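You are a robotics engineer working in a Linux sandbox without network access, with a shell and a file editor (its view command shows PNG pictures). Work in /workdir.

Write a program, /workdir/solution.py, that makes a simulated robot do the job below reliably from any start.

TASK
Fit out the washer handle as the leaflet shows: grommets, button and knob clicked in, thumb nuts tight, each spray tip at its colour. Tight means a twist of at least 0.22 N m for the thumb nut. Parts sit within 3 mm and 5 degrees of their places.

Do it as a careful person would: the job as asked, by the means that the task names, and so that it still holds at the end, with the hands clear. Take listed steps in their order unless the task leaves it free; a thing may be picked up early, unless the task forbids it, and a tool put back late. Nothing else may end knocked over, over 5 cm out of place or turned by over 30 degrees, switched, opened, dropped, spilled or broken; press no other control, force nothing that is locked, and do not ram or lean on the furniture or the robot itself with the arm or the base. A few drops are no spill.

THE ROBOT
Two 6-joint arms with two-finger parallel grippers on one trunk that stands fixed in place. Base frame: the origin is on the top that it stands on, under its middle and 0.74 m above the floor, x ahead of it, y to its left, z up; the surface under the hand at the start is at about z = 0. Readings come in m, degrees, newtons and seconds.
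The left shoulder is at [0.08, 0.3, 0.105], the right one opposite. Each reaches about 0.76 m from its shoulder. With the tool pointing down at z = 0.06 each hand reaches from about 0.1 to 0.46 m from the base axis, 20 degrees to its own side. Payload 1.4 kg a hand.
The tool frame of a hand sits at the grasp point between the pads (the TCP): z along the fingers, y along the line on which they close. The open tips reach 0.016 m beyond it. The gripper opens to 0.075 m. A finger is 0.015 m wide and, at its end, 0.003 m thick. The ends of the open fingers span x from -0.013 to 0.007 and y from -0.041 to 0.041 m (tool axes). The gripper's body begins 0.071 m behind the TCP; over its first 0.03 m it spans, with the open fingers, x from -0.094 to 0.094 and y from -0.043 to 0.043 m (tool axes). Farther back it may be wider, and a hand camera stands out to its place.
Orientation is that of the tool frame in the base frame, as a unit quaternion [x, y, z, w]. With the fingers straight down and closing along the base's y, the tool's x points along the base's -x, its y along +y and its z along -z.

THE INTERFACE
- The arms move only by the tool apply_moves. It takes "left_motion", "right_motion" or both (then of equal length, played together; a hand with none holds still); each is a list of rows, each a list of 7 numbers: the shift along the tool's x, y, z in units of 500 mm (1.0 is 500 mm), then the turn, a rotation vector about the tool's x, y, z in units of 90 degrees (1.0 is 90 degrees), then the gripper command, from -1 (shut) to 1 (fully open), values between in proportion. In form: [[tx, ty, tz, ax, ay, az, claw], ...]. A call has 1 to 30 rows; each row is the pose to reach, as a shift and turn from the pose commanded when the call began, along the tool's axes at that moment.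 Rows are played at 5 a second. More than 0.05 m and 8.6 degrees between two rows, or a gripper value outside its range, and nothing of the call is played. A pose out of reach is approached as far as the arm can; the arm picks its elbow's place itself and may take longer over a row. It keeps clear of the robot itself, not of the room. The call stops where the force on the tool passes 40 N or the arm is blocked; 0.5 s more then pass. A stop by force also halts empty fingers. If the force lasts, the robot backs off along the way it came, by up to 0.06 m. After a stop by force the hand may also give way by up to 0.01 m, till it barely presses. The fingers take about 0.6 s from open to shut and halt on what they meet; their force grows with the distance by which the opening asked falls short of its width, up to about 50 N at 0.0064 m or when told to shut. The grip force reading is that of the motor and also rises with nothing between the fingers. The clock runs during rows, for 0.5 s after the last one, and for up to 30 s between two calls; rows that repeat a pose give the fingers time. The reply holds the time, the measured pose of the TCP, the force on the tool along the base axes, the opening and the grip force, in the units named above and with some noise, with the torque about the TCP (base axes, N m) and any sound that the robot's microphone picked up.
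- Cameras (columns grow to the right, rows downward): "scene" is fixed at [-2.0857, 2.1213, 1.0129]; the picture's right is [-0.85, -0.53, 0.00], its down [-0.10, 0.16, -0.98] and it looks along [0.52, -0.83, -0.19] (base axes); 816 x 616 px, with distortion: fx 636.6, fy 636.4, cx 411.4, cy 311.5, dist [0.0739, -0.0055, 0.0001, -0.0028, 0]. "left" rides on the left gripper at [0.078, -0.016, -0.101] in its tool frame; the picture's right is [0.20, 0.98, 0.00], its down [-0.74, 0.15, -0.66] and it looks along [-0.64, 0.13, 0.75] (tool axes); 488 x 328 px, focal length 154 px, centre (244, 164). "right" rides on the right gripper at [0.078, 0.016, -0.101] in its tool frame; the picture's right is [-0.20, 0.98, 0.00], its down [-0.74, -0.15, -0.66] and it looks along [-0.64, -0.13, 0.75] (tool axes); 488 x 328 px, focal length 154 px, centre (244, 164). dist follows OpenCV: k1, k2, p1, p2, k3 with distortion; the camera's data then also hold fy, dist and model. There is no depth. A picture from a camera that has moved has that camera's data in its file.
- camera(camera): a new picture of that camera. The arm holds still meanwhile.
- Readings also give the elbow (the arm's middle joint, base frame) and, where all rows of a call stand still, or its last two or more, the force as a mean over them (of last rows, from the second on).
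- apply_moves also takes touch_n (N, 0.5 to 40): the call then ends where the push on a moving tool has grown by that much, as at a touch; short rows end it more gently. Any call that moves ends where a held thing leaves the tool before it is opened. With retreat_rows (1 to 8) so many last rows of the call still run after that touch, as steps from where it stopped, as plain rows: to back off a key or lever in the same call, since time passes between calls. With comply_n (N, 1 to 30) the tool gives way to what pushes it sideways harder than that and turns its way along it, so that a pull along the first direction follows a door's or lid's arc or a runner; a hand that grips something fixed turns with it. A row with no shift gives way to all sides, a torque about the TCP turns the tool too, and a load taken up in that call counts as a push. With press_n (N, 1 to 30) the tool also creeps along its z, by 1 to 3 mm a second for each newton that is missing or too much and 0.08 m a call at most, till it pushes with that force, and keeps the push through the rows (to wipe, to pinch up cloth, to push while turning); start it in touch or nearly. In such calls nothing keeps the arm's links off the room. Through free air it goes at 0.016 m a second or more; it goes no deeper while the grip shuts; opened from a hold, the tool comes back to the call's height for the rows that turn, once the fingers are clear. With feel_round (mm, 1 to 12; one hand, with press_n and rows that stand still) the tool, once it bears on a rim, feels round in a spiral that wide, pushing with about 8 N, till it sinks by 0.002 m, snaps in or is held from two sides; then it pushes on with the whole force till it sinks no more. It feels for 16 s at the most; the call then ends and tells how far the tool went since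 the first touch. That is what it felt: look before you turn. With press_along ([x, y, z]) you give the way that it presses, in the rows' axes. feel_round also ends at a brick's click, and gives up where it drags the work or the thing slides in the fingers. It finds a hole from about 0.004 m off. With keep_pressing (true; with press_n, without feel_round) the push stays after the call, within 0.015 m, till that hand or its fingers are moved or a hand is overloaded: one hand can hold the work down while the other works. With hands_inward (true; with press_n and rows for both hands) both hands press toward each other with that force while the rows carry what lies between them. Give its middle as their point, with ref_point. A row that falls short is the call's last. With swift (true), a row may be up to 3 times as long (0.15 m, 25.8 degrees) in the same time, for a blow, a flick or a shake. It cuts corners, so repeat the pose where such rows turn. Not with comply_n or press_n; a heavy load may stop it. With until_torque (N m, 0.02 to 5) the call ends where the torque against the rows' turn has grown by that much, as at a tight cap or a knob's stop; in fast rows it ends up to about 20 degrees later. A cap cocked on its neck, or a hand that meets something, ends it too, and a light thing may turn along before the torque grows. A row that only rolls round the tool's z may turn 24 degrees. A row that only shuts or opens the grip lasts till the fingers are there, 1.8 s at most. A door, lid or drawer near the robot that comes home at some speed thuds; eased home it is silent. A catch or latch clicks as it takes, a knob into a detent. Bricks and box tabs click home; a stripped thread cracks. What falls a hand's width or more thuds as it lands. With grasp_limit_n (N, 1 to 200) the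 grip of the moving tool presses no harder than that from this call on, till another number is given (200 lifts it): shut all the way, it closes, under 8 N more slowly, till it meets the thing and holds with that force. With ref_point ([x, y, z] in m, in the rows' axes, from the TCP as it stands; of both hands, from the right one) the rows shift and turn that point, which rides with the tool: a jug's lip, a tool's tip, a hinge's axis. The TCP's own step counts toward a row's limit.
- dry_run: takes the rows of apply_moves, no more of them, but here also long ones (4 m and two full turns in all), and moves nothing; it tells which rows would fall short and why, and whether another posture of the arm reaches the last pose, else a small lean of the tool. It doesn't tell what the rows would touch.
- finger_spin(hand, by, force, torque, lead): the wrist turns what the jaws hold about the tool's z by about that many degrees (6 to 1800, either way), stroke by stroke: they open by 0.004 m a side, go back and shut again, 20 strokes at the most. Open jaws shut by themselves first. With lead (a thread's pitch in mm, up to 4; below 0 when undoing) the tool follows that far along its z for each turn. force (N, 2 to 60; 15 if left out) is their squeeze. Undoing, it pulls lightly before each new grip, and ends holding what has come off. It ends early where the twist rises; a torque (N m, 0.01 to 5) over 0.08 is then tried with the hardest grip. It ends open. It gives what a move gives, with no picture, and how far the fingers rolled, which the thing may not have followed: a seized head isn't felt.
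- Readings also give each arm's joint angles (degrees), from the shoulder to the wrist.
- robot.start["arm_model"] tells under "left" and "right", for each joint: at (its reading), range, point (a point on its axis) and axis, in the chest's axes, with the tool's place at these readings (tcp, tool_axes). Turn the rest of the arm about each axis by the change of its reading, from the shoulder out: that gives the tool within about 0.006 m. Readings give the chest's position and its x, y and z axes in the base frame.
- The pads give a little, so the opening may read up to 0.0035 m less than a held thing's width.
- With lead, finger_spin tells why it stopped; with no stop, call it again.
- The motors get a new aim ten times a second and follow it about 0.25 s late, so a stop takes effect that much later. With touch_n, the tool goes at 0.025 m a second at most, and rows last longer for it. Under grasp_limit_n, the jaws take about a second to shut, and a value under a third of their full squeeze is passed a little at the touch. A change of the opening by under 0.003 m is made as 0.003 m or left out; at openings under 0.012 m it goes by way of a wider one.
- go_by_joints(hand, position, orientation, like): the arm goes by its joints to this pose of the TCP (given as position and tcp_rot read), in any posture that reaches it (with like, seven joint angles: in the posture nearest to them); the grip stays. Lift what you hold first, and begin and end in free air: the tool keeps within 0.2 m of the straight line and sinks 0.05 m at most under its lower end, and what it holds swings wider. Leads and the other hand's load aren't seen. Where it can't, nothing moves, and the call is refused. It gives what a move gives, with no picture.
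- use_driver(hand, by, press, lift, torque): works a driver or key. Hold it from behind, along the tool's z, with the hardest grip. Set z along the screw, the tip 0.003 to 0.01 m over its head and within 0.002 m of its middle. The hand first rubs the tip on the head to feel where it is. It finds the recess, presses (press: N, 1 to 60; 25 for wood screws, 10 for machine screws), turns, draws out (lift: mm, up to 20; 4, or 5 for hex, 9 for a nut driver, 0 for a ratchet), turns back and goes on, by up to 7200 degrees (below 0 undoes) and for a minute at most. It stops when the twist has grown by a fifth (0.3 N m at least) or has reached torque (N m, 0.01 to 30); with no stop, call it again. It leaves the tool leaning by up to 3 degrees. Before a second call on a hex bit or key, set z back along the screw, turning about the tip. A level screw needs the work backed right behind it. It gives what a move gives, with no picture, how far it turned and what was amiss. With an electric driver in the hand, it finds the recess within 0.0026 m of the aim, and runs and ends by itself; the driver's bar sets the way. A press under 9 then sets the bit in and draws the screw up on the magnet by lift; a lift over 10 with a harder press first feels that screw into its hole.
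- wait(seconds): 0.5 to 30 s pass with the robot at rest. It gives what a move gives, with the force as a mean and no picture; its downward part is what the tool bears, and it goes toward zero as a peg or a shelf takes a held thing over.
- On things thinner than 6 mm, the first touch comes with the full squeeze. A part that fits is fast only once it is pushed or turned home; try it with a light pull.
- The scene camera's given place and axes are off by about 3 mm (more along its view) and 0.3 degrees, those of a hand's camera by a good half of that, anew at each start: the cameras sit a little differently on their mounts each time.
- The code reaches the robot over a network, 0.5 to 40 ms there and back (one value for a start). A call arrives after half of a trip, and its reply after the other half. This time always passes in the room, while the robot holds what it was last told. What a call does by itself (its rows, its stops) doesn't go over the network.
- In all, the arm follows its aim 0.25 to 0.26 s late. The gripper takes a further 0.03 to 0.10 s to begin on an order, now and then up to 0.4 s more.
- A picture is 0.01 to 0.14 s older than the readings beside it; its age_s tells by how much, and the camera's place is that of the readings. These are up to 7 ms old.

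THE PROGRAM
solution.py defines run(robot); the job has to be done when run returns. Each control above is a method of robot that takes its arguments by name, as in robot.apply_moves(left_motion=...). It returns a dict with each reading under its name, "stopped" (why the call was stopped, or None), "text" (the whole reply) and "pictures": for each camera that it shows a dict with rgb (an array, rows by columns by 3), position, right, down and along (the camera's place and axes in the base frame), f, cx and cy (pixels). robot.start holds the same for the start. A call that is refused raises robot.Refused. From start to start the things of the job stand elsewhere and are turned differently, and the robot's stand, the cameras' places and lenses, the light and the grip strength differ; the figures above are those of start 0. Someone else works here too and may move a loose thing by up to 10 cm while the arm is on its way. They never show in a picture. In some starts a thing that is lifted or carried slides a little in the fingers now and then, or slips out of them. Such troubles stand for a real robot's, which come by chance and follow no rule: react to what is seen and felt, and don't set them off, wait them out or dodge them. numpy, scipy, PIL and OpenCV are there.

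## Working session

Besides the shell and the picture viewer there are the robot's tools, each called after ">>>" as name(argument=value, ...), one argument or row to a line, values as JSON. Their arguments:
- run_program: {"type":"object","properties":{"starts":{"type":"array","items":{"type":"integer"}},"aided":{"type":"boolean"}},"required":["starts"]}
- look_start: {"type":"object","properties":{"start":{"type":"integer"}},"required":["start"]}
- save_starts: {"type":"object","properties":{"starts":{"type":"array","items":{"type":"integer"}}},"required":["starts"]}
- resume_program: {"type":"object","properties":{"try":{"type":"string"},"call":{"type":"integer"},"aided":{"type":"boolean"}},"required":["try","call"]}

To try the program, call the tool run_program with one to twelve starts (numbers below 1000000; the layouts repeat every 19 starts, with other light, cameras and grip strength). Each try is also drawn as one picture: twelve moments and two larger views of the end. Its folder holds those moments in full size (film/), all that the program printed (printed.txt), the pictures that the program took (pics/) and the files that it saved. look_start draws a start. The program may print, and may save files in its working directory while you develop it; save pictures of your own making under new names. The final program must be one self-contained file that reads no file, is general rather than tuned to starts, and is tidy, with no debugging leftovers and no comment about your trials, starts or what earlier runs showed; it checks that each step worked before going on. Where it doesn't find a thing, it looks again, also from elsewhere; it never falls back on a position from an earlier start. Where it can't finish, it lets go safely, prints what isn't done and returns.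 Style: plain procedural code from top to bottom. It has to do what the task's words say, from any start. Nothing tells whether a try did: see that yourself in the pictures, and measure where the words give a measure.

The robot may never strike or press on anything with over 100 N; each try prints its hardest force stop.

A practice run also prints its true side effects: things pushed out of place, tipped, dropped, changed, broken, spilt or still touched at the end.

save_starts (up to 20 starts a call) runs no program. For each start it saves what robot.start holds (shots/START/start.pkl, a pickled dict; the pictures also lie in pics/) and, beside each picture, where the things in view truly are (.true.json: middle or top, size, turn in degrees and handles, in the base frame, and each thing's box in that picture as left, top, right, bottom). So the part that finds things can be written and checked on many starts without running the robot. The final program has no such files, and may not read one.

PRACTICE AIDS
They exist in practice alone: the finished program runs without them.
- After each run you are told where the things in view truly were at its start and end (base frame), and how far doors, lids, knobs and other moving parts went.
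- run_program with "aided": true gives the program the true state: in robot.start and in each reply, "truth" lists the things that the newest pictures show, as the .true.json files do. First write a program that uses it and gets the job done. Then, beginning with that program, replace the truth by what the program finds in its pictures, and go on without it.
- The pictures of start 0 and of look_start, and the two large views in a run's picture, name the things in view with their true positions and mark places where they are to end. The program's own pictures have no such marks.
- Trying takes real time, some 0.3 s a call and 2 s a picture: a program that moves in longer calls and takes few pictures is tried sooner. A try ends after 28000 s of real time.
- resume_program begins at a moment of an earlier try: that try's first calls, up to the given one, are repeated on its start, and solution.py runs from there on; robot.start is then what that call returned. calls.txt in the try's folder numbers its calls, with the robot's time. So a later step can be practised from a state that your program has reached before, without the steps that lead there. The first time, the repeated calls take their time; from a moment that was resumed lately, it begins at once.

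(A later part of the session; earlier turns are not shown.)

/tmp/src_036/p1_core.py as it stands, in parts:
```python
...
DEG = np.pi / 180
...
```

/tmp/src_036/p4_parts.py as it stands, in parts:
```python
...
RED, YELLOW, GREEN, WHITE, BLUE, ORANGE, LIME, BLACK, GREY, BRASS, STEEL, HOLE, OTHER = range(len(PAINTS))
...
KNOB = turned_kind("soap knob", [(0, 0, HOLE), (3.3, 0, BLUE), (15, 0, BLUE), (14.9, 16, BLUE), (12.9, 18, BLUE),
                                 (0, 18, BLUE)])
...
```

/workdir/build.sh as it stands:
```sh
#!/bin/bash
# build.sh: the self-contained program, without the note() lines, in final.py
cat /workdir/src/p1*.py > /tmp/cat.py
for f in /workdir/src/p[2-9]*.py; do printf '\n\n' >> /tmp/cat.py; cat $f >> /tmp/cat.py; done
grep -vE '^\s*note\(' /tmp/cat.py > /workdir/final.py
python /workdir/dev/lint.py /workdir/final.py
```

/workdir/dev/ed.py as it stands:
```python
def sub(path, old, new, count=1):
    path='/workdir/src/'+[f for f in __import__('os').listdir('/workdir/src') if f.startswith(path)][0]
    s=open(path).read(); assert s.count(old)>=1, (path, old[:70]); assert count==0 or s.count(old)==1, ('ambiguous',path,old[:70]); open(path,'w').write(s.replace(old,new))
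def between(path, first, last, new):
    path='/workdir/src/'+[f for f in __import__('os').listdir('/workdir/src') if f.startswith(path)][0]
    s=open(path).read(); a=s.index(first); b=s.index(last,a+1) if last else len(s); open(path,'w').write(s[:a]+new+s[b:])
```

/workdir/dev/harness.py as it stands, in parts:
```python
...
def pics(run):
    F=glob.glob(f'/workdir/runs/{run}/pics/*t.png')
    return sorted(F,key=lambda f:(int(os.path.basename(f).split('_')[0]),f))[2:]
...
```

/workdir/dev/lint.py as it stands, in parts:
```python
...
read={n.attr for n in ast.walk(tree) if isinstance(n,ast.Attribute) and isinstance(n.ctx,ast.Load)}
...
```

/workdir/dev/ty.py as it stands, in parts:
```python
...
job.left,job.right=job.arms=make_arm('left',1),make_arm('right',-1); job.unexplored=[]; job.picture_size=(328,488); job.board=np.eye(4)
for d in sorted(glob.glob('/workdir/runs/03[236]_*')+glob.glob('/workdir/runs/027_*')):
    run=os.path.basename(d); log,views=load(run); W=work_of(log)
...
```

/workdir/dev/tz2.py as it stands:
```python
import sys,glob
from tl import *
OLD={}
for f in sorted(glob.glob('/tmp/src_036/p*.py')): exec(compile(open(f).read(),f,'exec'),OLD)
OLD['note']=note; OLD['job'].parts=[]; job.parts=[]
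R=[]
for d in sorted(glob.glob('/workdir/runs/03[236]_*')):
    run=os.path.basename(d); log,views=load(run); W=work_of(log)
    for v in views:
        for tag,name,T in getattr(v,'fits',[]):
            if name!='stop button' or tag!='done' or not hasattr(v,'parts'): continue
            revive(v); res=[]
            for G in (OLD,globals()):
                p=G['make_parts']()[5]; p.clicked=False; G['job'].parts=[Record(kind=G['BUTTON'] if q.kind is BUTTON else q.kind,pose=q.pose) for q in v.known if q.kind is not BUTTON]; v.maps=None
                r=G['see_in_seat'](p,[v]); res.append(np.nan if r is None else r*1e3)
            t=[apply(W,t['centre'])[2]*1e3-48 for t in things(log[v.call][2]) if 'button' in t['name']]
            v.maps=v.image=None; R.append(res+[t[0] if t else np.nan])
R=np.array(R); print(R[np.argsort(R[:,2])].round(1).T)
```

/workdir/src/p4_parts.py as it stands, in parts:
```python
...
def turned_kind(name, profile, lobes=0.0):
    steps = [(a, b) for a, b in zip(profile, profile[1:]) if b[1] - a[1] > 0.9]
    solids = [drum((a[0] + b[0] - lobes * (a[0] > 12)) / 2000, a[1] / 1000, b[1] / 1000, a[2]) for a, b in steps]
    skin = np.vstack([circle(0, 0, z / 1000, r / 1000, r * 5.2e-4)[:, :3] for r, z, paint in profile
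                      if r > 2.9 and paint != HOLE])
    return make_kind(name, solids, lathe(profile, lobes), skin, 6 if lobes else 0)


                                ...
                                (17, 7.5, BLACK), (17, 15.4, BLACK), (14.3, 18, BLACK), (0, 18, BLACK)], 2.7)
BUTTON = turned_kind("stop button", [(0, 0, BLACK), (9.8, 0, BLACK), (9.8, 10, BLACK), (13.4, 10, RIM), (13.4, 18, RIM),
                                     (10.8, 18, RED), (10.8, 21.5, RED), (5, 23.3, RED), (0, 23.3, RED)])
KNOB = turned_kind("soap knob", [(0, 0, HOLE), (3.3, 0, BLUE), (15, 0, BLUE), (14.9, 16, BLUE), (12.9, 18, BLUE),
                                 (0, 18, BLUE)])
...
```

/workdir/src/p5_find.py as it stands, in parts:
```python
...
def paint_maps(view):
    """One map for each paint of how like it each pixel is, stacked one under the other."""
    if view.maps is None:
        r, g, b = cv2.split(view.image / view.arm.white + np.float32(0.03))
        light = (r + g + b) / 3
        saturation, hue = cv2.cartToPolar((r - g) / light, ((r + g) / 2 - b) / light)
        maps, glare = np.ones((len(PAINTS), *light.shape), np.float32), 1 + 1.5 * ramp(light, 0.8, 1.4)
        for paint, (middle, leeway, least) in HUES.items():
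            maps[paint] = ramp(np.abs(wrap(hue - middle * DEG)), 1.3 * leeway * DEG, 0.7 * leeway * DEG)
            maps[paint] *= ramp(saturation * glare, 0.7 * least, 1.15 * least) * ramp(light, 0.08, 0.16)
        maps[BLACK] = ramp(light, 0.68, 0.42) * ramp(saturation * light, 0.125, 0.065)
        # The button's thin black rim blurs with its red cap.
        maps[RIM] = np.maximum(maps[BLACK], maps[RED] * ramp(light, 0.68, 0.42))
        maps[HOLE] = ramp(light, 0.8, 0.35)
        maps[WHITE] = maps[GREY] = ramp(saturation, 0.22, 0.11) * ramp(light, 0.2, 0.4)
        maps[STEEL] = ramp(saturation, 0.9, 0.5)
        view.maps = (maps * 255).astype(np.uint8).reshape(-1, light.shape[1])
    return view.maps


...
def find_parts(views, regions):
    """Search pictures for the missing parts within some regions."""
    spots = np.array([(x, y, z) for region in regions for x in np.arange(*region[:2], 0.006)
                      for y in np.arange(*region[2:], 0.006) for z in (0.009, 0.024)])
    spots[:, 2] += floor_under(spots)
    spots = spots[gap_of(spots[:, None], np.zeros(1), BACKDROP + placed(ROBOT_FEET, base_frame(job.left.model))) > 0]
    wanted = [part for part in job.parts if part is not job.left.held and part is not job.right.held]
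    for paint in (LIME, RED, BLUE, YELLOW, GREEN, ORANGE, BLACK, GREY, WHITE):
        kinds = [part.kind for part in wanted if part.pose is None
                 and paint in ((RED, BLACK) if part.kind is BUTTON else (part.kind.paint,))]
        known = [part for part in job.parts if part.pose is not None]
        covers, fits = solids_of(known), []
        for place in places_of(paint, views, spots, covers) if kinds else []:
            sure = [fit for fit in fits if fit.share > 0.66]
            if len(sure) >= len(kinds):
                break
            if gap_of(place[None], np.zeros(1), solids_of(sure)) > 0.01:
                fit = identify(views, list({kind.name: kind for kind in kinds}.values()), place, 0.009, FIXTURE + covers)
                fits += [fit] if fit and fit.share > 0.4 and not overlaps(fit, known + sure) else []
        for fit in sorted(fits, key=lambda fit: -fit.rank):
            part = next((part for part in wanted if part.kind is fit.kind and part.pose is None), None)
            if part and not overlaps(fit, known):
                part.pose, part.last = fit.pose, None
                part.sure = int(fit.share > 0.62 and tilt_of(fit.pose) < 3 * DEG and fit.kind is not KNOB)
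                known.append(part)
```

```bash
cd /workdir/dev; grep -n "class Record" -A6 ../src/p1_core.py; cat > _p.py <<'E'
from ed import *
between('p4','BUTTON = turned_kind("stop button"','KNOB = turned_kind','''# From afar the button's thin black rim blurs with its red cap, so the search allows the rim either paint.
BUTTON, FAR_BUTTON = [turned_kind("stop button", [
    (0, 0, BLACK), (9.8, 0, BLACK), (9.8, 10, BLACK), (13.4, 10, rim), (13.4, 18, rim), (10.8, 18, RED), (10.8, 21.5, RED),
    (5, 23.3, RED), (0, 23.3, RED)]) for rim in (BLACK, RIM)]
''')
sub('p5','''        # The button's thin black rim blurs with its red cap.
''','')
sub('p5','''        kinds = [part.kind for part in wanted if part.pose is None
                 and paint in ((RED, BLACK) if part.kind is BUTTON else (part.kind.paint,))]
''','''        kinds = [FAR_BUTTON if part.kind is BUTTON else part.kind for part in wanted if part.pose is None
                 and (part.kind.paint == paint or part.kind is BUTTON and paint == RED)]
''')
sub('p5','if part.kind is fit.kind and part.pose is None), None)','if part.kind.name == fit.kind.name and part.pose is None), None)')
sub('p5','3 * DEG and fit.kind is not KNOB)','3 * DEG and part.kind not in (KNOB, BUTTON))')
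E
python _p.py; python tz2.py; cd ..; ./build.sh; diff <(cat /tmp/src_036/p*.py) <(cat src/p*.py); pkill -f ty.py; sed -i "s#glob.glob('/workdir/runs/03\[236\]_\*')+glob.glob('/workdir/runs/027_\*')#glob.glob(sys.argv[2])#" dev/ty.py; cd dev; (python ty.py /workdir/src '/workdir/runs/036_*15?' > /tmp/a.txt &) ; python ty.py /workdir/src '/workdir/runs/033_start1*'; sleep 25; cat /tmp/a.txt
```

```text
24:class Record(SimpleNamespace):
25-    """Named values. A record equals only itself."""
26-    __eq__, __hash__ = object.__eq__, object.__hash__
27-
28-
29-job = Record()
30-
[[ 0.4  0.4  0.4  0.4  0.6  0.8  1.6  0.5  2.2  1.5  4.2  nan  0.8  0.8  1.3  0.4  nan  0.4  1.1  0.8  0.9  1.5  0.7  1.2  0.8  1.6  1.2  1.2  0.3  0.3  0.3 -0.3  0.7  nan  0.3  1.5  0.5  1.3  1.5
   1.8  0.4  0.6  0.9 -0.2  0.6  2.8  0.3  1.   nan  0.2  0.1  0.6  0.4  0.2  0.2  0.9  0.6  0.2  0.1  3.6  0.4  1.6  0.5 -0.1  0.6  0.   0.7  nan  1.3  0.4  0.5]
 [ 0.4  0.4  0.4  0.4  0.6  0.8  1.6  0.5  2.2  1.5  4.2  nan  0.8  0.8  1.3  0.4  nan  0.4  1.1  0.8  0.9  1.5  0.7  1.2  0.8  1.6  1.2  1.2  0.3  0.3  0.3 -0.3  0.7  nan  0.3  1.5  0.5  1.3  1.5
   1.8  0.4  0.6  0.9 -0.2  0.6  2.8  0.3  1.   nan  0.2  0.1  0.6  0.4  0.2  0.2  0.9  0.6  0.2  0.1  3.6  0.4  1.6  0.5 -0.1  0.6  0.   0.7  nan  1.3  0.4  0.5]
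 [ 0.   0.   0.   0.   0.   1.   1.   1.   1.   1.   1.   1.   1.   1.   1.   1.   1.   1.   1.   1.   1.   1.   1.   1.   1.   1.   1.   1.   nan  nan  nan  nan  nan  nan  nan  nan  nan  nan  nan
   nan  nan  nan  nan  nan  nan  nan  nan  nan  nan  nan  nan  nan  nan  nan  nan  nan  nan  nan  nan  nan  nan  nan  nan  nan  nan  nan  nan  nan  nan  nan  nan]]
unused globals []
attributes never read set()
2473 lines; longer than 130: []
797a798,799
> # The feet of the arms and of the trunk, in the base frame.
> ROBOT_FEET = [box(0.015, 0.105, y - 0.11, y + 0.11, 0, 0.06) for y in (-0.3, 0.3)] + [drum(0.07, 0, 0.05)]
843,844c845
<                       box(0.015, 0.105, 0.3 * other.side - 0.11, 0.3 * other.side + 0.11, 0, 0.06),
<                       drum(0.07, 0, 0.05), drum(0.04, 0, 0.9)], base_frame(arm.model))
---
>                       ROBOT_FEET[other.side > 0], ROBOT_FEET[2], drum(0.04, 0, 0.9)], base_frame(arm.model))
1142,1143c1143,1144
< PAINTS = TIP_COLOURS + ["orange", "lime", "black", "grey", "brass", "steel", "hole", "other"]
< RED, YELLOW, GREEN, WHITE, BLUE, ORANGE, LIME, BLACK, GREY, BRASS, STEEL, HOLE, OTHER = range(len(PAINTS))
---
> PAINTS = TIP_COLOURS + ["orange", "lime", "black", "grey", "brass", "steel", "rim", "hole", "other"]
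> RED, YELLOW, GREEN, WHITE, BLUE, ORANGE, LIME, BLACK, GREY, BRASS, STEEL, RIM, HOLE, OTHER = range(len(PAINTS))
1235,1236c1236,1239
< BUTTON = turned_kind("stop button", [(0, 0, BLACK), (9.8, 0, BLACK), (9.8, 10, BLACK), (13.4, 10, BLACK), (13.4, 18, BLACK),
<                                      (10.8, 18, RED), (10.8, 21.5, RED), (5, 23.3, RED), (0, 23.3, RED)])
---
> # From afar the button's thin black rim blurs with its red cap, so the search allows the rim either paint.
> BUTTON, FAR_BUTTON = [turned_kind("stop button", [
>     (0, 0, BLACK), (9.8, 0, BLACK), (9.8, 10, BLACK), (13.4, 10, rim), (13.4, 18, rim), (10.8, 18, RED), (10.8, 21.5, RED),
>     (5, 23.3, RED), (0, 23.3, RED)]) for rim in (BLACK, RIM)]
1270c1273
< DISTINCT = np.array([0.9, 0.9, 0.9, 0.0, 0.9, 0.7, 0.9, 0.5, 0.0, 0.5, 0.0, 0.0, 0.0], np.float32)
---
> DISTINCT = np.array([0.9, 0.9, 0.9, 0.0, 0.9, 0.7, 0.9, 0.5, 0.0, 0.5, 0.0, 0.5, 0.0, 0.0], np.float32)
1301a1305
>         maps[RIM] = np.maximum(maps[BLACK], maps[RED] * ramp(light, 0.68, 0.42))
1547a1552,1557
> def intrudes(fit, others):
>     """Whether a fit takes up room that other parts have."""
>     solids = placed(fit.kind.solids, fit.pose)
>     return any(gap_of(apply(other.pose, other.kind.skin), np.zeros(1), solids) < -0.0022 for other in others)
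> 
> 
1549,1550c1559,1560
<     return gap_of(apply(fit.pose, fit.kind.centre)[None], np.zeros(1), solids_of(others)) < 0.003 or any(
<         norm(middle_of(fit) - middle_of(other)) < 0.012 for other in others)
---
>     near = gap_of(apply(fit.pose, fit.kind.centre)[None], np.zeros(1), solids_of(others)) < 0.003
>     return near or intrudes(fit, others) or any(norm(middle_of(fit) - middle_of(other)) < 0.012 for other in others)
1558c1568
<     spots = spots[gap_of(spots[:, None], np.zeros(1), BACKDROP) > 0]
---
>     spots = spots[gap_of(spots[:, None], np.zeros(1), BACKDROP + placed(ROBOT_FEET, base_frame(job.left.model))) > 0]
1561c1571
<         kinds = [part.kind for part in wanted if part.pose is None
---
>         kinds = [FAR_BUTTON if part.kind is BUTTON else part.kind for part in wanted if part.pose is None
1573c1583
<             part = next((part for part in wanted if part.kind is fit.kind and part.pose is None), None)
---
>             part = next((part for part in wanted if part.kind.name == fit.kind.name and part.pose is None), None)
1576c1586
<                 part.sure = int(fit.share > 0.62 and tilt_of(fit.pose) < 3 * DEG and fit.kind is not KNOB)
---
>                 part.sure = int(fit.share > 0.62 and tilt_of(fit.pose) < 3 * DEG and part.kind not in (KNOB, BUTTON))
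1882c1892
<         if fit and fit.share > 0.42:
---
>         if fit and fit.share > 0.42 and not intrudes(fit, [other for other in job.parts if other.fitted]):
2361,2362c2371,2373
<     blocking = [other for other in alike if norm((middle_of(other) - part.seat[:3, 3])[:2]) < 0.025]
<     return sorted(blocking or alike, key=lambda other: (tilt_of(other.pose) > 3 * DEG) + norm(middle_of(other) - part.seat[:3, 3]))
---
>     seat = part.seat[:3, 3]
>     blocking = [other for other in alike if norm((middle_of(other) - seat)[:2]) < 0.025]
>     return sorted(blocking or alike, key=lambda other: (tilt_of(other.pose) > 3 * DEG) + norm(middle_of(other) - seat))
033_start100 23 11 s ['stop button e[-0.2  0.8 -0.5] t0 s0']
033_start103 22 13 s ['stop button e[ 1.   2.1 -0.2] t0 s0']
033_start107 21 14 s ['stop button e[-0.9  1.5 -0.3] t0 s0']
033_start127 21 20 s ['stop button e[ 0.1  1.6 -0.3] t180 s0']
033_start149 22 7 s ['stop button e[0.6 1.7 0. ] t0 s0']
036_start152 22 24 s ['stop button e[-2.1 -0.1  0. ] t0 s0']
036_start153 21 10 s ['stop button e[-2.5 -0.   0. ] t0 s0', 'soap knob e[99. 99. 99.] t0 s0']
036_start154 23 8 s ['stop button e[ 0.9  1.2 -0. ] t0 s0']
036_start156 23 8 s ['stop button e[ 0.2  1.3 -0. ] t68 s0']
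036_start157 23 19 s ['stop button e[ 0.2  0.5 -0.3] t0 s0']
036_start159 23 11 s ['stop button e[ 0.9 -0.4 -0.8] t0 s0']
```

```bash
cd /workdir; ./build.sh; cp final.py solution.py; cp final.py final_037.py; cp -r src /tmp/src_037; python -c "import ast;ast.parse(open('solution.py').read())"; grep -n "open(\|import \|note(" solution.py
```

```text
unused globals []
attributes never read set()
2473 lines; longer than 130: []
7:import contextlib
8:import functools
9:import itertools
10:import re
11:from types import SimpleNamespace
13:import cv2
14:import numpy as np
15:from scipy.linalg import block_diag
16:from scipy.spatial import ConvexHull
17:from scipy.spatial.transform import Rotation
```

>>> run_program(
  starts=[171,172,173,174,175,176,177,178,179,180],
)

```text
start 171: the program ran to its end; ended at 1925 s after 1162 calls; force stops 0; side effects: none; picture: runs/037_start171/film.png
truly, at the start (base frame, m): washer handle middle [0.289, 0.24, 0.037], turned -90.0 degrees; spray tip middle [0.36, -0.1, 0.033], turned -90.0 degrees; spray tip middle [0.341, -0.137, 0.029], turned 57.0 degrees; hose hook middle [0.07, 0.601, 0.016], turned -71.0 degrees; gun holder middle [0.246, 0.671, 0.039], turned -31.0 degrees; grommet middle [0.428, -0.066, 0.02], turned 51.0 degrees; thumb nut middle [0.177, 0.551, 0.021], turned 11.0 degrees; thumb nut middle [0.266, 0.553, 0.021], turned -134.0 degrees; stop button middle [0.361, 0.576, 0.024], turned 117.0 degrees; soap knob middle [0.406, 0.652, 0.021], turned 64.0 degrees; handle panel leaflet middle [0.563, 0.258, 0.133], turned -91.0 degrees; handle board middle [0.285, 0.24, 0.016], turned -90.0 degrees; orange t-shirt middle [0.566, -0.134, 0.046], its own corners (two of the hem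, then the upper outer ends) [[0.468, -0.091, 0.002], [0.5, -0.11, 0.001], [0.47, -0.174, 0.03], [0.47, -0.159, 0.004]], the middle of its top edge [0.625, -0.155, 0.079], 12% lying open; folded orange t-shirt middle [0.143, -0.171, -0.17], turned -179.0 degrees; folded orange t-shirt middle [0.148, -0.165, -0.189], turned 179.0 degrees
truly, at the end (base frame, m): washer handle middle [0.288, 0.241, 0.037], turned -90.0 degrees; spray tip middle [0.324, 0.341, 0.055], turned -9.0 degrees; spray tip middle [0.324, 0.242, 0.055], turned 107.0 degrees; spray tip middle [0.324, 0.142, 0.055], turned -57.0 degrees; hose hook middle [0.237, 0.386, 0.073], turned -90.0 degrees; gun holder middle [0.226, 0.097, 0.072], turned -91.0 degrees; tip cleaner middle [0.223, 0.177, 0.049], turned 106.0 degrees; grommet middle [0.324, 0.341, 0.047], turned 14.0 degrees; grommet middle [0.324, 0.141, 0.047], turned -43.0 degrees; grommet middle [0.324, 0.241, 0.047], turned 126.0 degrees; thumb nut middle [0.204, 0.386, 0.063], turned -58.0 degrees; thumb nut middle [0.204, 0.096, 0.063], turned 50.0 degrees; stop button middle [0.224, 0.306, 0.048], turned 75.0 degrees; soap knob middle [0.224, 0.241, 0.056], turned 10.0 degrees; handle board middle [0.285, 0.24, 0.016], turned -90.0 degrees; handle panel leaflet middle [0.563, 0.258, 0.133], turned -91.0 degrees
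All parts are fitted.

start 172: the program ran to its end; ended at 1557 s after 1030 calls; force stops 1, the hardest at 40 N; side effects: none; picture: runs/037_start172/film.png
truly, at the start (base frame, m): washer handle middle [0.339, 0.09, 0.037], turned -90.0 degrees; spray tip middle [0.325, -0.296, 0.029], turned -104.0 degrees; spray tip middle [0.408, -0.229, 0.033], turned 10.0 degrees; spray tip middle [0.131, -0.238, 0.017], turned 179.0 degrees; spray tip middle [0.36, -0.25, 0.033], turned -90.0 degrees; spray tip middle [0.262, -0.229, 0.033], turned -50.0 degrees; hose hook middle [0.152, 0.416, 0.035], turned 71.0 degrees; gun holder middle [0.383, 0.35, 0.038], turned -90.0 degrees; tip cleaner middle [0.393, -0.295, 0.033], turned 14.0 degrees; grommet middle [0.219, -0.145, 0.02], turned -176.0 degrees; grommet middle [0.308, -0.211, 0.02], turned -176.0 degrees; grommet middle [0.335, -0.17, 0.02], turned -90.0 degrees; grommet middle [0.395, -0.17, 0.02], turned -90.0 degrees; grommet middle [0.438, -0.173, 0.02], turned -15.0 degrees; thumb nut middle [0.26, 0.511, 0.021], turned 60.0 degrees; thumb nut middle [0.301, 0.44, 0.021], turned -27.0 degrees
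truly, at the end (base frame, m): washer handle middle [0.338, 0.09, 0.037], turned -90.0 degrees; spray tip middle [0.374, 0.14, 0.055], turned 49.0 degrees; spray tip middle [0.374, 0.09, 0.055], turned 109.0 degrees; spray tip middle [0.375, 0.04, 0.055], turned -44.0 degrees; spray tip middle [0.374, -0.01, 0.055], turned -4.0 degrees; hose hook middle [0.287, 0.235, 0.073], turned -89.0 degrees; gun holder middle [0.277, -0.054, 0.072], turned -90.0 degrees; tip cleaner middle [0.274, 0.024, 0.049], turned 67.0 degrees; grommet middle [0.374, 0.14, 0.047], turned -135.0 degrees; grommet middle [0.375, -0.01, 0.047], turned 142.0 degrees; grommet middle [0.374, 0.09, 0.047], turned -75.0 degrees; grommet middle [0.374, 0.04, 0.047], turned 17.0 degrees; thumb nut middle [0.255, -0.055, 0.063], turned -62.0 degrees; thumb nut middle [0.254, 0.235, 0.063], turned -57.0 degrees; stop button middle [0.274, 0.155, 0.048], turned -105.0 degrees; soap knob middle [0.274, 0.09, 0.056], turned -156.0 degrees
All parts are fitted.

start 173: the program ran to its end; ended at 1484 s after 1014 calls; force stops 0; side effects: none; picture: runs/037_start173/film.png
truly, at the start (base frame, m): washer handle middle [0.339, 0.09, 0.037], turned -90.0 degrees; spray tip middle [0.321, -0.293, 0.029], turned 120.0 degrees; spray tip middle [0.41, -0.25, 0.033], turned -90.0 degrees; spray tip middle [0.197, -0.228, 0.032], turned -58.0 degrees; spray tip middle [0.393, -0.293, 0.029], turned 90.0 degrees; spray tip middle [0.26, -0.25, 0.033], turned -90.0 degrees; hose hook middle [0.134, 0.469, 0.028], turned 170.0 degrees; gun holder middle [0.383, 0.35, 0.038], turned -90.0 degrees; tip cleaner middle [0.511, -0.147, 0.021], turned -26.0 degrees; grommet middle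 [0.215, -0.15, 0.02], turned 176.0 degrees; grommet middle [0.275, -0.17, 0.02], turned -90.0 degrees; grommet middle [0.328, -0.21, 0.02], turned 2.0 degrees; grommet middle [0.395, -0.17, 0.02], turned -90.0 degrees; grommet middle [0.447, -0.208, 0.02], turned 127.0 degrees; thumb nut middle [0.331, 0.454, 0.021], turned -81.0 degrees; stop button middle [0.365, 0.516, 0.024], turned 8.0 degrees
truly, at the end (base frame, m): washer handle middle [0.338, 0.091, 0.037], turned -90.0 degrees; spray tip middle [0.374, 0.191, 0.055], turned 179.0 degrees; spray tip middle [0.375, 0.141, 0.055], turned -48.0 degrees; spray tip middle [0.374, 0.091, 0.055], turned 34.0 degrees; spray tip middle [0.374, 0.041, 0.055], turned 128.0 degrees; spray tip middle [0.374, -0.009, 0.055], turned -58.0 degrees; hose hook middle [0.287, 0.235, 0.073], turned -90.0 degrees; gun holder middle [0.278, -0.054, 0.072], turned -91.0 degrees; tip cleaner middle [0.274, 0.025, 0.049], turned 3.0 degrees; grommet middle [0.374, 0.091, 0.047], turned -142.0 degrees; grommet middle [0.374, 0.191, 0.047], turned -44.0 degrees; grommet middle [0.374, 0.041, 0.047], turned 89.0 degrees; grommet middle [0.374, 0.141, 0.047], turned -63.0 degrees; grommet middle [0.374, -0.009, 0.047], turned 108.0 degrees; thumb nut middle [0.255, 0.236, 0.063], turned 4.0 degrees; thumb nut middle [0.254, -0.054, 0.063], turned -177.0 degrees
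All parts are fitted.

start 174: the program ran to its end; ended at 1350 s after 913 calls; force stops 0; side effects: none; picture: runs/037_start174/film.png
truly, at the start (base frame, m): washer handle middle [0.339, -0.01, 0.037], turned -90.0 degrees; spray tip middle [0.296, -0.327, 0.032], turned 86.0 degrees; spray tip middle [0.41, -0.35, 0.033], turned -90.0 degrees; spray tip middle [0.36, -0.35, 0.033], turned -90.0 degrees; hose hook middle [0.253, 0.25, 0.04], turned -90.0 degrees; gun holder middle [0.403, 0.249, 0.038], turned 84.0 degrees; tip cleaner middle [0.383, -0.387, 0.033], turned 9.0 degrees; grommet middle [0.335, -0.27, 0.02], turned -90.0 degrees; grommet middle [0.395, -0.27, 0.02], turned -90.0 degrees; grommet middle [0.455, -0.27, 0.02], turned -90.0 degrees; thumb nut middle [0.15, 0.276, 0.009], turned 175.0 degrees; thumb nut middle [0.29, 0.33, 0.021], turned -90.0 degrees; stop button middle [0.31, 0.418, 0.024], turned -35.0 degrees; soap knob middle [0.425, 0.381, 0.021], turned -4.0 degrees; orange t-shirt middle [0.616, -0.384, 0.046], its own corners (two of the hem, then the upper outer ends) [[0.518, -0.341, 0.002], [0.55, -0.36, 0.001], [0.52, -0.424, 0.03], [0.52, -0.409, 0.004]], the middle of its top edge [0.675, -0.405, 0.079], 12% lying open; handle board middle [0.335, -0.01, 0.016], turned -90.0 degrees
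truly, at the end (base frame, m): washer handle middle [0.339, -0.008, 0.037], turned -91.0 degrees; spray tip middle [0.377, 0.092, 0.055], turned -76.0 degrees; hose hook middle [0.29, 0.138, 0.073], turned -91.0 degrees; gun holder middle [0.276, -0.153, 0.072], turned -91.0 degrees; grommet middle [0.376, 0.042, 0.047], turned -43.0 degrees; grommet middle [0.377, 0.092, 0.047], turned -31.0 degrees; thumb nut middle [0.253, -0.152, 0.063], turned 170.0 degrees; soap knob middle [0.275, -0.007, 0.056], turned -75.0 degrees; folded orange t-shirt middle [0.193, -0.421, -0.17], turned -179.0 degrees; folded orange t-shirt middle [0.198, -0.415, -0.189], turned 179.0 degrees; blue tray middle [0.195, 0.43, -0.196], turned -90.0 degrees; mat middle [0.195, -0.33, -0.205], turned -180.0 degrees; orange t-shirt middle [0.616, -0.384, 0.046], its own corners (two of the hem, then the upper outer ends) [[0.518, -0.341, 0.002], [0.55, -0.36, 0.001], [0.52, -0.424, 0.03], [0.52, -0.409, 0.004]], the middle of its top edge [0.675, -0.405, 0.079], 12% lying open
All parts are fitted.

start 175: the program ran to its end; ended at 1355 s after 897 calls; force stops 0; side effects: none; picture: runs/037_start175/film.png
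truly, at the start (base frame, m): washer handle middle [0.339, 0.14, 0.037], turned -90.0 degrees; spray tip middle [0.336, -0.238, 0.029], turned -67.0 degrees; spray tip middle [0.382, -0.234, 0.029], turned -3.0 degrees; spray tip middle [0.365, -0.173, 0.029], turned 71.0 degrees; hose hook middle [0.232, 0.433, 0.04], turned 103.0 degrees; gun holder middle [0.443, 0.387, 0.038], turned -89.0 degrees; tip cleaner middle [0.439, -0.268, 0.033], turned -172.0 degrees; grommet middle [0.335, -0.12, 0.02], turned -90.0 degrees; grommet middle [0.4, -0.094, 0.02], turned 92.0 degrees; grommet middle [0.446, -0.144, 0.02], turned -160.0 degrees; thumb nut middle [0.274, 0.527, 0.021], turned -164.0 degrees; thumb nut middle [0.339, 0.504, 0.021], turned 22.0 degrees; stop button middle [0.361, 0.589, 0.013], turned -127.0 degrees; soap knob middle [0.493, 0.528, 0.021], turned 146.0 degrees; orange t-shirt middle [0.616, -0.234, 0.046], its own corners (two of the hem, then the upper outer ends) [[0.518, -0.191, 0.002], [0.55, -0.21, 0.001], [0.52, -0.274, 0.03], [0.52, -0.259, 0.004]], the middle of its top edge [0.675, -0.255, 0.079], 12% lying open; blue tray middle [0.195, 0.58, -0.196], turned -90.0 degrees
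truly, at the end (base frame, m): washer handle middle [0.337, 0.141, 0.037], turned -90.0 degrees; spray tip middle [0.374, 0.241, 0.055], turned -16.0 degrees; spray tip middle [0.374, 0.191, 0.055], turned 21.0 degrees; spray tip middle [0.374, 0.142, 0.055], turned -163.0 degrees; spray tip middle [0.373, 0.091, 0.055], turned 31.0 degrees; hose hook middle [0.286, 0.287, 0.073], turned -90.0 degrees; gun holder middle [0.277, -0.004, 0.072], turned -90.0 degrees; tip cleaner middle [0.274, 0.076, 0.049], turned -92.0 degrees; grommet middle [0.373, 0.041, 0.047], turned 162.0 degrees; grommet middle [0.374, 0.191, 0.047], turned -42.0 degrees; grommet middle [0.374, 0.141, 0.047], turned -53.0 degrees; grommet middle [0.374, 0.241, 0.047], turned 160.0 degrees; grommet middle [0.374, 0.091, 0.047], turned -123.0 degrees; thumb nut middle [0.253, -0.003, 0.063], turned 72.0 degrees; thumb nut middle [0.254, 0.287, 0.063], turned -56.0 degrees; soap knob middle [0.274, 0.142, 0.056], turned 93.0 degrees
All parts are fitted.

start 176: the program ran to its end; ended at 1452 s after 1022 calls; force stops 0; side effects: none; picture: runs/037_start176/film.png
truly, at the start (base frame, m): washer handle middle [0.339, 0.09, 0.037], turned -90.0 degrees; spray tip middle [0.425, -0.281, 0.029], turned 119.0 degrees; spray tip middle [0.355, -0.212, 0.029], turned -167.0 degrees; hose hook middle [0.124, 0.448, 0.028], turned -161.0 degrees; gun holder middle [0.457, 0.476, 0.038], turned -16.0 degrees; tip cleaner middle [0.342, -0.298, 0.033], turned -65.0 degrees; grommet middle [0.333, -0.15, 0.02], turned 132.0 degrees; grommet middle [0.392, -0.158, 0.02], turned -113.0 degrees; grommet middle [0.455, -0.17, 0.02], turned -90.0 degrees; thumb nut middle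 [0.257, 0.347, 0.021], turned 74.0 degrees; thumb nut middle [0.311, 0.478, 0.021], turned -97.0 degrees; stop button middle [0.342, 0.42, 0.024], turned 20.0 degrees; soap knob middle [0.484, 0.334, 0.021], turned -75.0 degrees; orange t-shirt middle [0.616, -0.284, 0.046], its own corners (two of the hem, then the upper outer ends) [[0.518, -0.241, 0.002], [0.55, -0.26, 0.001], [0.52, -0.324, 0.03], [0.52, -0.309, 0.004]], the middle of its top edge [0.675, -0.305, 0.079], 12% lying open; handle board middle [0.335, 0.09, 0.016], turned -90.0 degrees; handle panel leaflet middle [0.618, 0.103, 0.133], turned -89.0 degrees
truly, at the end (base frame, m): washer handle middle [0.338, 0.092, 0.037], turned -90.0 degrees; spray tip middle [0.375, 0.191, 0.055], turned -19.0 degrees; spray tip middle [0.375, 0.141, 0.055], turned 4.0 degrees; spray tip middle [0.374, 0.092, 0.055], turned -153.0 degrees; spray tip middle [0.374, 0.041, 0.055], turned 174.0 degrees; hose hook middle [0.287, 0.237, 0.073], turned -90.0 degrees; gun holder middle [0.276, -0.054, 0.072], turned -91.0 degrees; tip cleaner middle [0.274, 0.026, 0.049], turned -3.0 degrees; grommet middle [0.374, -0.009, 0.047], turned 52.0 degrees; grommet middle [0.375, 0.141, 0.047], turned -52.0 degrees; grommet middle [0.375, 0.191, 0.047], turned -177.0 degrees; grommet middle [0.375, 0.091, 0.047], turned -108.0 degrees; grommet middle [0.374, 0.041, 0.047], turned -72.0 degrees; thumb nut middle [0.255, 0.237, 0.063], turned 5.0 degrees; thumb nut middle [0.254, -0.053, 0.063], turned 118.0 degrees; soap knob middle [0.275, 0.092, 0.056], turned -111.0 degrees
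All parts are fitted.

start 177: the program ran to its end; ended at 1454 s after 971 calls; force stops 0; side effects: none; picture: runs/037_start177/film.png
truly, at the start (base frame, m): washer handle middle [0.339, 0.09, 0.037], turned -90.0 degrees; spray tip middle [0.332, -0.291, 0.029], turned -64.0 degrees; spray tip middle [0.396, -0.296, 0.029], turned -59.0 degrees; spray tip middle [0.36, -0.25, 0.033], turned -90.0 degrees; hose hook middle [0.289, 0.507, 0.04], turned 62.0 degrees; gun holder middle [0.487, 0.506, 0.038], turned 95.0 degrees; tip cleaner middle [0.467, -0.332, 0.019], turned 9.0 degrees; grommet middle [0.335, -0.17, 0.02], turned -90.0 degrees; grommet middle [0.395, -0.17, 0.02], turned -90.0 degrees; grommet middle [0.479, -0.169, 0.02], turned -143.0 degrees; thumb nut middle [0.212, 0.378, 0.021], turned 162.0 degrees; thumb nut middle [0.31, 0.41, 0.021], turned 25.0 degrees; stop button middle [0.378, 0.433, 0.024], turned -116.0 degrees; soap knob middle [0.442, 0.331, 0.021], turned -91.0 degrees; orange t-shirt middle [0.616, -0.284, 0.046], its own corners (two of the hem, then the upper outer ends) [[0.518, -0.241, 0.002], [0.55, -0.26, 0.001], [0.52, -0.324, 0.03], [0.52, -0.309, 0.004]], the middle of its top edge [0.675, -0.305, 0.079], 12% lying open; handle board middle [0.335, 0.09, 0.016], turned -90.0 degrees
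truly, at the end (base frame, m): washer handle middle [0.339, 0.091, 0.037], turned -90.0 degrees; spray tip middle [0.375, 0.091, 0.055], turned 128.0 degrees; spray tip middle [0.375, 0.041, 0.055], turned -49.0 degrees; spray tip middle [0.374, -0.009, 0.055], turned -73.0 degrees; hose hook middle [0.288, 0.237, 0.073], turned -90.0 degrees; gun holder middle [0.277, -0.053, 0.072], turned -90.0 degrees; tip cleaner middle [0.275, 0.026, 0.049], turned 81.0 degrees; grommet middle [0.375, -0.009, 0.047], turned -14.0 degrees; grommet middle [0.375, 0.091, 0.047], turned -64.0 degrees; grommet middle [0.375, 0.041, 0.047], turned -94.0 degrees; thumb nut middle [0.256, 0.236, 0.063], turned 126.0 degrees; soap knob middle [0.275, 0.091, 0.056], turned -143.0 degrees; blue tray middle [0.195, 0.53, -0.196], turned -90.0 degrees
All parts are fitted.

start 178: the program ran to its end; ended at 1562 s after 1139 calls; force stops 0; side effects: none; picture: runs/037_start178/film.png
truly, at the start (base frame, m): washer handle middle [0.339, 0.09, 0.037], turned -90.0 degrees; spray tip middle [0.382, -0.22, 0.029], turned -49.0 degrees; spray tip middle [0.34, -0.295, 0.029], turned 10.0 degrees; hose hook middle [0.204, 0.39, 0.04], turned -99.0 degrees; gun holder middle [0.368, 0.52, 0.038], turned 177.0 degrees; tip cleaner middle [0.406, -0.308, 0.033], turned -125.0 degrees; grommet middle [0.335, -0.17, 0.02], turned -90.0 degrees; grommet middle [0.392, -0.144, 0.02], turned -4.0 degrees; grommet middle [0.455, -0.17, 0.02], turned -90.0 degrees; thumb nut middle [0.212, 0.46, 0.021], turned -156.0 degrees; thumb nut middle [0.294, 0.537, 0.016], turned 178.0 degrees; stop button middle [0.326, 0.422, 0.024], turned 103.0 degrees; soap knob middle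 [0.418, 0.333, 0.021], turned 37.0 degrees; orange t-shirt middle [0.616, -0.284, 0.046], its own corners (two of the hem, then the upper outer ends) [[0.518, -0.241, 0.002], [0.55, -0.26, 0.001], [0.52, -0.324, 0.03], [0.52, -0.309, 0.004]], the middle of its top edge [0.675, -0.305, 0.079], 12% lying open; handle board middle [0.335, 0.09, 0.016], turned -90.0 degrees; handle panel leaflet middle [0.613, 0.072, 0.133], turned -92.0 degrees
truly, at the end (base frame, m): washer handle middle [0.337, 0.091, 0.037], turned -90.0 degrees; spray tip middle [0.373, 0.191, 0.055], turned 71.0 degrees; spray tip middle [0.374, 0.141, 0.055], turned -89.0 degrees; spray tip middle [0.373, 0.041, 0.055], turned 62.0 degrees; spray tip middle [0.373, -0.01, 0.055], turned -66.0 degrees; hose hook middle [0.286, 0.236, 0.073], turned -90.0 degrees; gun holder middle [0.276, -0.054, 0.072], turned -90.0 degrees; tip cleaner middle [0.273, 0.025, 0.049], turned -63.0 degrees; grommet middle [0.373, -0.009, 0.047], turned -72.0 degrees; grommet middle [0.373, 0.141, 0.047], turned -53.0 degrees; grommet middle [0.374, 0.191, 0.047], turned -43.0 degrees; grommet middle [0.373, 0.091, 0.047], turned 42.0 degrees; grommet middle [0.373, 0.041, 0.047], turned -62.0 degrees; thumb nut middle [0.254, 0.236, 0.063], turned 124.0 degrees; thumb nut middle [0.253, -0.054, 0.063], turned 73.0 degrees; blue tray middle [0.195, 0.53, -0.196], turned -90.0 degrees
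All parts are fitted.

start 179: the program ran to its end; ended at 1545 s after 1048 calls; force stops 0; side effects: none; picture: runs/037_start179/film.png
truly, at the start (base frame, m): washer handle middle [0.337, 0.095, 0.037], turned -89.0 degrees; spray tip middle [0.318, -0.282, 0.029], turned -22.0 degrees; spray tip middle [0.447, -0.292, 0.029], turned 158.0 degrees; spray tip middle [0.361, -0.224, 0.033], turned -26.0 degrees; hose hook middle [0.269, 0.351, 0.04], turned -92.0 degrees; gun holder middle [0.486, 0.394, 0.038], turned 3.0 degrees; tip cleaner middle [0.413, -0.342, 0.021], turned 116.0 degrees; grommet middle [0.369, -0.184, 0.02], turned 175.0 degrees; grommet middle [0.419, -0.203, 0.02], turned -90.0 degrees; grommet middle [0.486, -0.154, 0.02], turned -159.0 degrees; thumb nut middle [0.151, 0.436, 0.009], turned 45.0 degrees; thumb nut middle [0.299, 0.466, 0.021], turned 128.0 degrees; stop button middle [0.354, 0.511, 0.024], turned -94.0 degrees; soap knob middle [0.399, 0.338, 0.021], turned -56.0 degrees; orange t-shirt middle [0.616, -0.284, 0.046], its own corners (two of the hem, then the upper outer ends) [[0.518, -0.241, 0.002], [0.55, -0.26, 0.001], [0.52, -0.324, 0.03], [0.52, -0.309, 0.004]], the middle of its top edge [0.675, -0.305, 0.079], 12% lying open; handle board middle [0.333, 0.095, 0.016], turned -89.0 degrees
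truly, at the end (base frame, m): washer handle middle [0.336, 0.097, 0.037], turned -90.0 degrees; spray tip middle [0.372, 0.147, 0.055], turned -152.0 degrees; spray tip middle [0.372, 0.097, 0.055], turned -133.0 degrees; spray tip middle [0.372, 0.047, 0.055], turned 35.0 degrees; spray tip middle [0.373, -0.003, 0.055], turned -62.0 degrees; hose hook middle [0.284, 0.242, 0.073], turned -89.0 degrees; gun holder middle [0.276, -0.048, 0.072], turned -90.0 degrees; grommet middle [0.373, -0.003, 0.047], turned -6.0 degrees; grommet middle [0.372, 0.097, 0.047], turned 134.0 degrees; grommet middle [0.373, 0.047, 0.047], turned -107.0 degrees; grommet middle [0.372, 0.147, 0.047], turned -110.0 degrees; thumb nut middle [0.252, 0.241, 0.063], turned 6.0 degrees; thumb nut middle [0.253, -0.049, 0.063], turned 4.0 degrees; stop button middle [0.272, 0.162, 0.048], turned -155.0 degrees; soap knob middle [0.272, 0.097, 0.056], turned -98.0 degrees; blue tray middle [0.195, 0.53, -0.196], turned -90.0 degrees
All parts are fitted.

start 180: the program ran to its end; ended at 1290 s after 856 calls; force stops 0; side effects: none; picture: runs/037_start180/film.png
truly, at the start (base frame, m): washer handle middle [0.339, 0.09, 0.037], turned -90.0 degrees; spray tip middle [0.339, -0.213, 0.029], turned -75.0 degrees; spray tip middle [0.451, -0.22, 0.029], turned 19.0 degrees; spray tip middle [0.217, -0.288, 0.029], turned -48.0 degrees; spray tip middle [0.36, -0.25, 0.033], turned -90.0 degrees; hose hook middle [0.253, 0.35, 0.04], turned -90.0 degrees; gun holder middle [0.279, 0.511, 0.038], turned -71.0 degrees; tip cleaner middle [0.368, -0.294, 0.033], turned 150.0 degrees; grommet middle [0.165, -0.198, 0.01], turned 70.0 degrees; grommet middle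 [0.275, -0.17, 0.02], turned -90.0 degrees; grommet middle [0.32, -0.165, 0.02], turned 114.0 degrees; grommet middle [0.395, -0.196, 0.02], turned -22.0 degrees; grommet middle [0.479, -0.156, 0.02], turned -36.0 degrees; thumb nut middle [0.238, 0.435, 0.021], turned 24.0 degrees; thumb nut middle [0.344, 0.438, 0.021], turned -108.0 degrees; stop button middle [0.392, 0.419, 0.024], turned -93.0 degrees
truly, at the end (base frame, m): washer handle middle [0.338, 0.092, 0.037], turned -90.0 degrees; spray tip middle [0.375, 0.192, 0.055], turned -69.0 degrees; spray tip middle [0.375, 0.141, 0.055], turned -3.0 degrees; spray tip middle [0.374, 0.041, 0.055], turned -44.0 degrees; spray tip middle [0.373, -0.008, 0.055], turned -65.0 degrees; hose hook middle [0.287, 0.237, 0.073], turned -90.0 degrees; gun holder middle [0.276, -0.053, 0.072], turned -91.0 degrees; tip cleaner middle [0.274, 0.027, 0.049], turned -153.0 degrees; grommet middle [0.374, -0.008, 0.047], turned -152.0 degrees; grommet middle [0.374, 0.142, 0.047], turned -98.0 degrees; grommet middle [0.375, 0.192, 0.047], turned 138.0 degrees; grommet middle [0.374, 0.042, 0.047], turned 3.0 degrees; grommet middle [0.374, 0.092, 0.047], turned 13.0 degrees; thumb nut middle [0.255, 0.237, 0.063], turned -58.0 degrees; thumb nut middle [0.254, -0.053, 0.063], turned 122.0 degrees; soap knob middle [0.274, 0.092, 0.056], turned -93.0 degrees
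All parts are fitted.
```

```bash
cd /workdir; cmp solution.py final_037.py && echo same; cat dev/rp.py; ls runs/037_start174 runs/037_start174/film; for r in runs/037_*; do echo $r $(ls $r/pics/*.png | wc -l) $(ls $r/pics/*t.png | sort -V | tail -6 | xargs -n1 basename | tr '\n' ' '); done; tail -5 runs/037_start174/calls.txt | cut -c1-250
```

```text
same
import sys,glob,cv2,numpy as np
# rp.py RUN n,n,...: raw pictures of an unaided try, turned upright
run=sys.argv[1]; ims=[]
for n in sys.argv[2].split(','):
    for f in sorted(glob.glob(f'/workdir/runs/{run}/pics/{int(n):03d}_*.png')):
        im=cv2.imread(f)
        if 'scene' in f: im=cv2.resize(im,(488,328))
        else: im=im[::-1,::-1].copy()
        im=(255*(im/255)**0.7).astype('u1')
        cv2.putText(im,f.split('/')[-1][:-4],(4,16),0,0.55,(0,255,255),1); ims.append(im)
c=3
while len(ims)%c: ims.append(np.zeros_like(ims[0]))
cv2.imwrite('/tmp/m.png',np.vstack([np.hstack(ims[i:i+c]) for i in range(0,len(ims),c)]))
runs/037_start174:
calls.txt
film
film.png
pics
printed.txt
solution.py

runs/037_start174/film:
00_0s.png
01_37s.png
02_90s.png
03_151s.png
04_211s.png
05_324s.png
06_456s.png
07_699s.png
08_820s.png
09_961s.png
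10_1187s.png
11_1350s.png
runs/037_start171 259 1213_left.png 1215_left.png 1217_left.png 1219_left.png 1221_left.png 1223_left.png
runs/037_start172 195 1079_right.png 1082_right.png 1084_right.png 1086_right.png 1088_right.png 1091_right.png
runs/037_start173 186 1063_right.png 1066_right.png 1068_right.png 1070_right.png 1072_right.png 1074_right.png
runs/037_start174 176 956_right.png 963_right.png 966_right.png 968_right.png 970_right.png 972_right.png
runs/037_start175 171 942_right.png 945_right.png 947_right.png 950_right.png 952_right.png 954_right.png
runs/037_start176 195 1071_right.png 1074_right.png 1076_right.png 1078_right.png 1080_right.png 1082_right.png
runs/037_start177 187 1018_right.png 1021_right.png 1023_right.png 1025_right.png 1027_right.png 1029_right.png
runs/037_start178 232 1184_right.png 1191_right.png 1194_right.png 1196_right.png 1198_right.png 1200_right.png
runs/037_start179 197 1089_right.png 1096_right.png 1100_right.png 1102_right.png 1104_right.png 1107_right.png
runs/037_start180 170 896_right.png 903_right.png 906_right.png 908_right.png 911_right.png 913_right.png
909 1340.2 s apply_moves
910 1340.2 s camera
911 1342.2 s apply_moves
912 1342.3 s camera
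913 1349.6 s apply_moves
```

View /workdir/runs/037_start174/film.png

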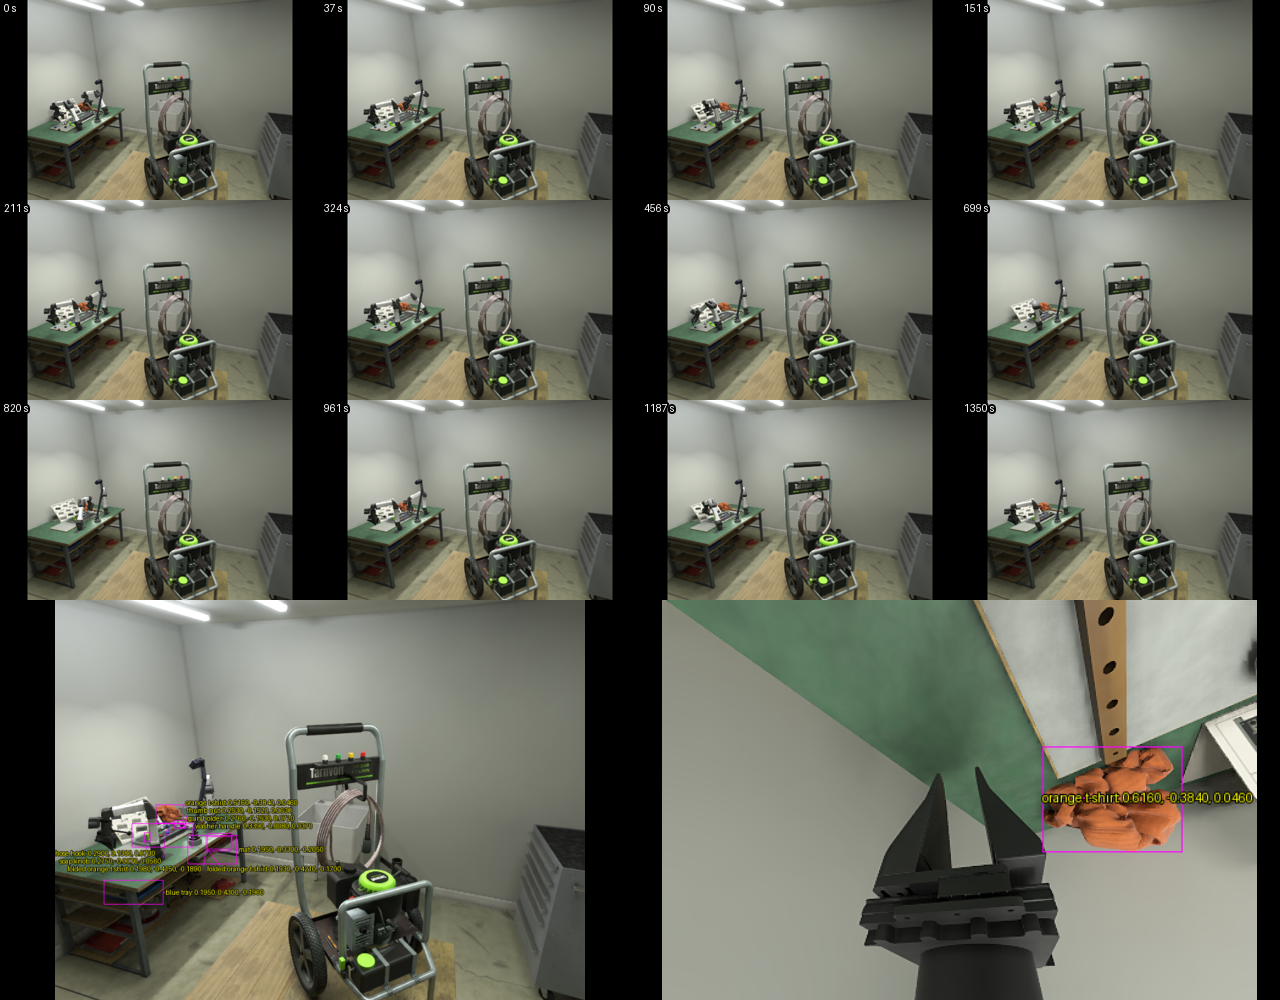

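```bash
cd /workdir; cat > dev/le.py <<'E'
import sys,glob,cv2,numpy as np
# le.py OUT RUN...: of each try's last five pictures, the three that show most of the coloured tips, upright
rows=[]
for run in sys.argv[2:]:
    F=sorted(glob.glob(f'/workdir/runs/{run}/pics/*t.png'),key=lambda f:int(f.split('/')[-1].split('_')[0]))[-5:]
    def score(f):
        h=cv2.cvtColor(cv2.imread(f),cv2.COLOR_BGR2HSV); s=(h[...,1]>130)&(h[...,2]>50)
        return np.prod([np.sqrt(1+(s&m).sum()) for m in ((h[...,0]<5)|(h[...,0]>174),(h[...,0]>20)&(h[...,0]<30),(h[...,0]>100)&(h[...,0]<125),(h[...,0]>33)&(h[...,0]<50))])
    ims=[]
    for f in sorted(F,key=score)[::-1][:3]:
        im=(255*(cv2.imread(f)[::-1,::-1]/255)**0.7).astype('u1').copy()
        cv2.putText(im,run[9:]+' '+f.split('/')[-1][:-4],(4,16),0,0.55,(0,255,255),1); ims.append(im)
    rows.append(np.hstack(ims))
cv2.imwrite(sys.argv[1],np.vstack(rows))
E
python dev/le.py /tmp/a.png 037_start17{1,2,3,4}; python dev/le.py /tmp/b.png 037_start17{5,6,7}; python dev/le.py /tmp/c.png 037_start17{8,9} 037_start180; cat runs/037_*/printed.txt; grep -il "stop" runs/037_start172/calls.txt; grep -i -v "apply_moves$\|camera$" runs/037_start172/calls.txt | head
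```

```text
All parts are fitted.
All parts are fitted.
All parts are fitted.
All parts are fitted.
All parts are fitted.
All parts are fitted.
All parts are fitted.
All parts are fitted.
All parts are fitted.
All parts are fitted.
1 0.8 s go_by_joints
3 3.9 s go_by_joints
106 204.8 s go_by_joints
239 339.5 s go_by_joints
308 410.0 s go_by_joints
348 462.4 s go_by_joints
403 535.8 s go_by_joints
471 626.3 s go_by_joints
586 848.0 s go_by_joints
721 1101.2 s go_by_joints
```

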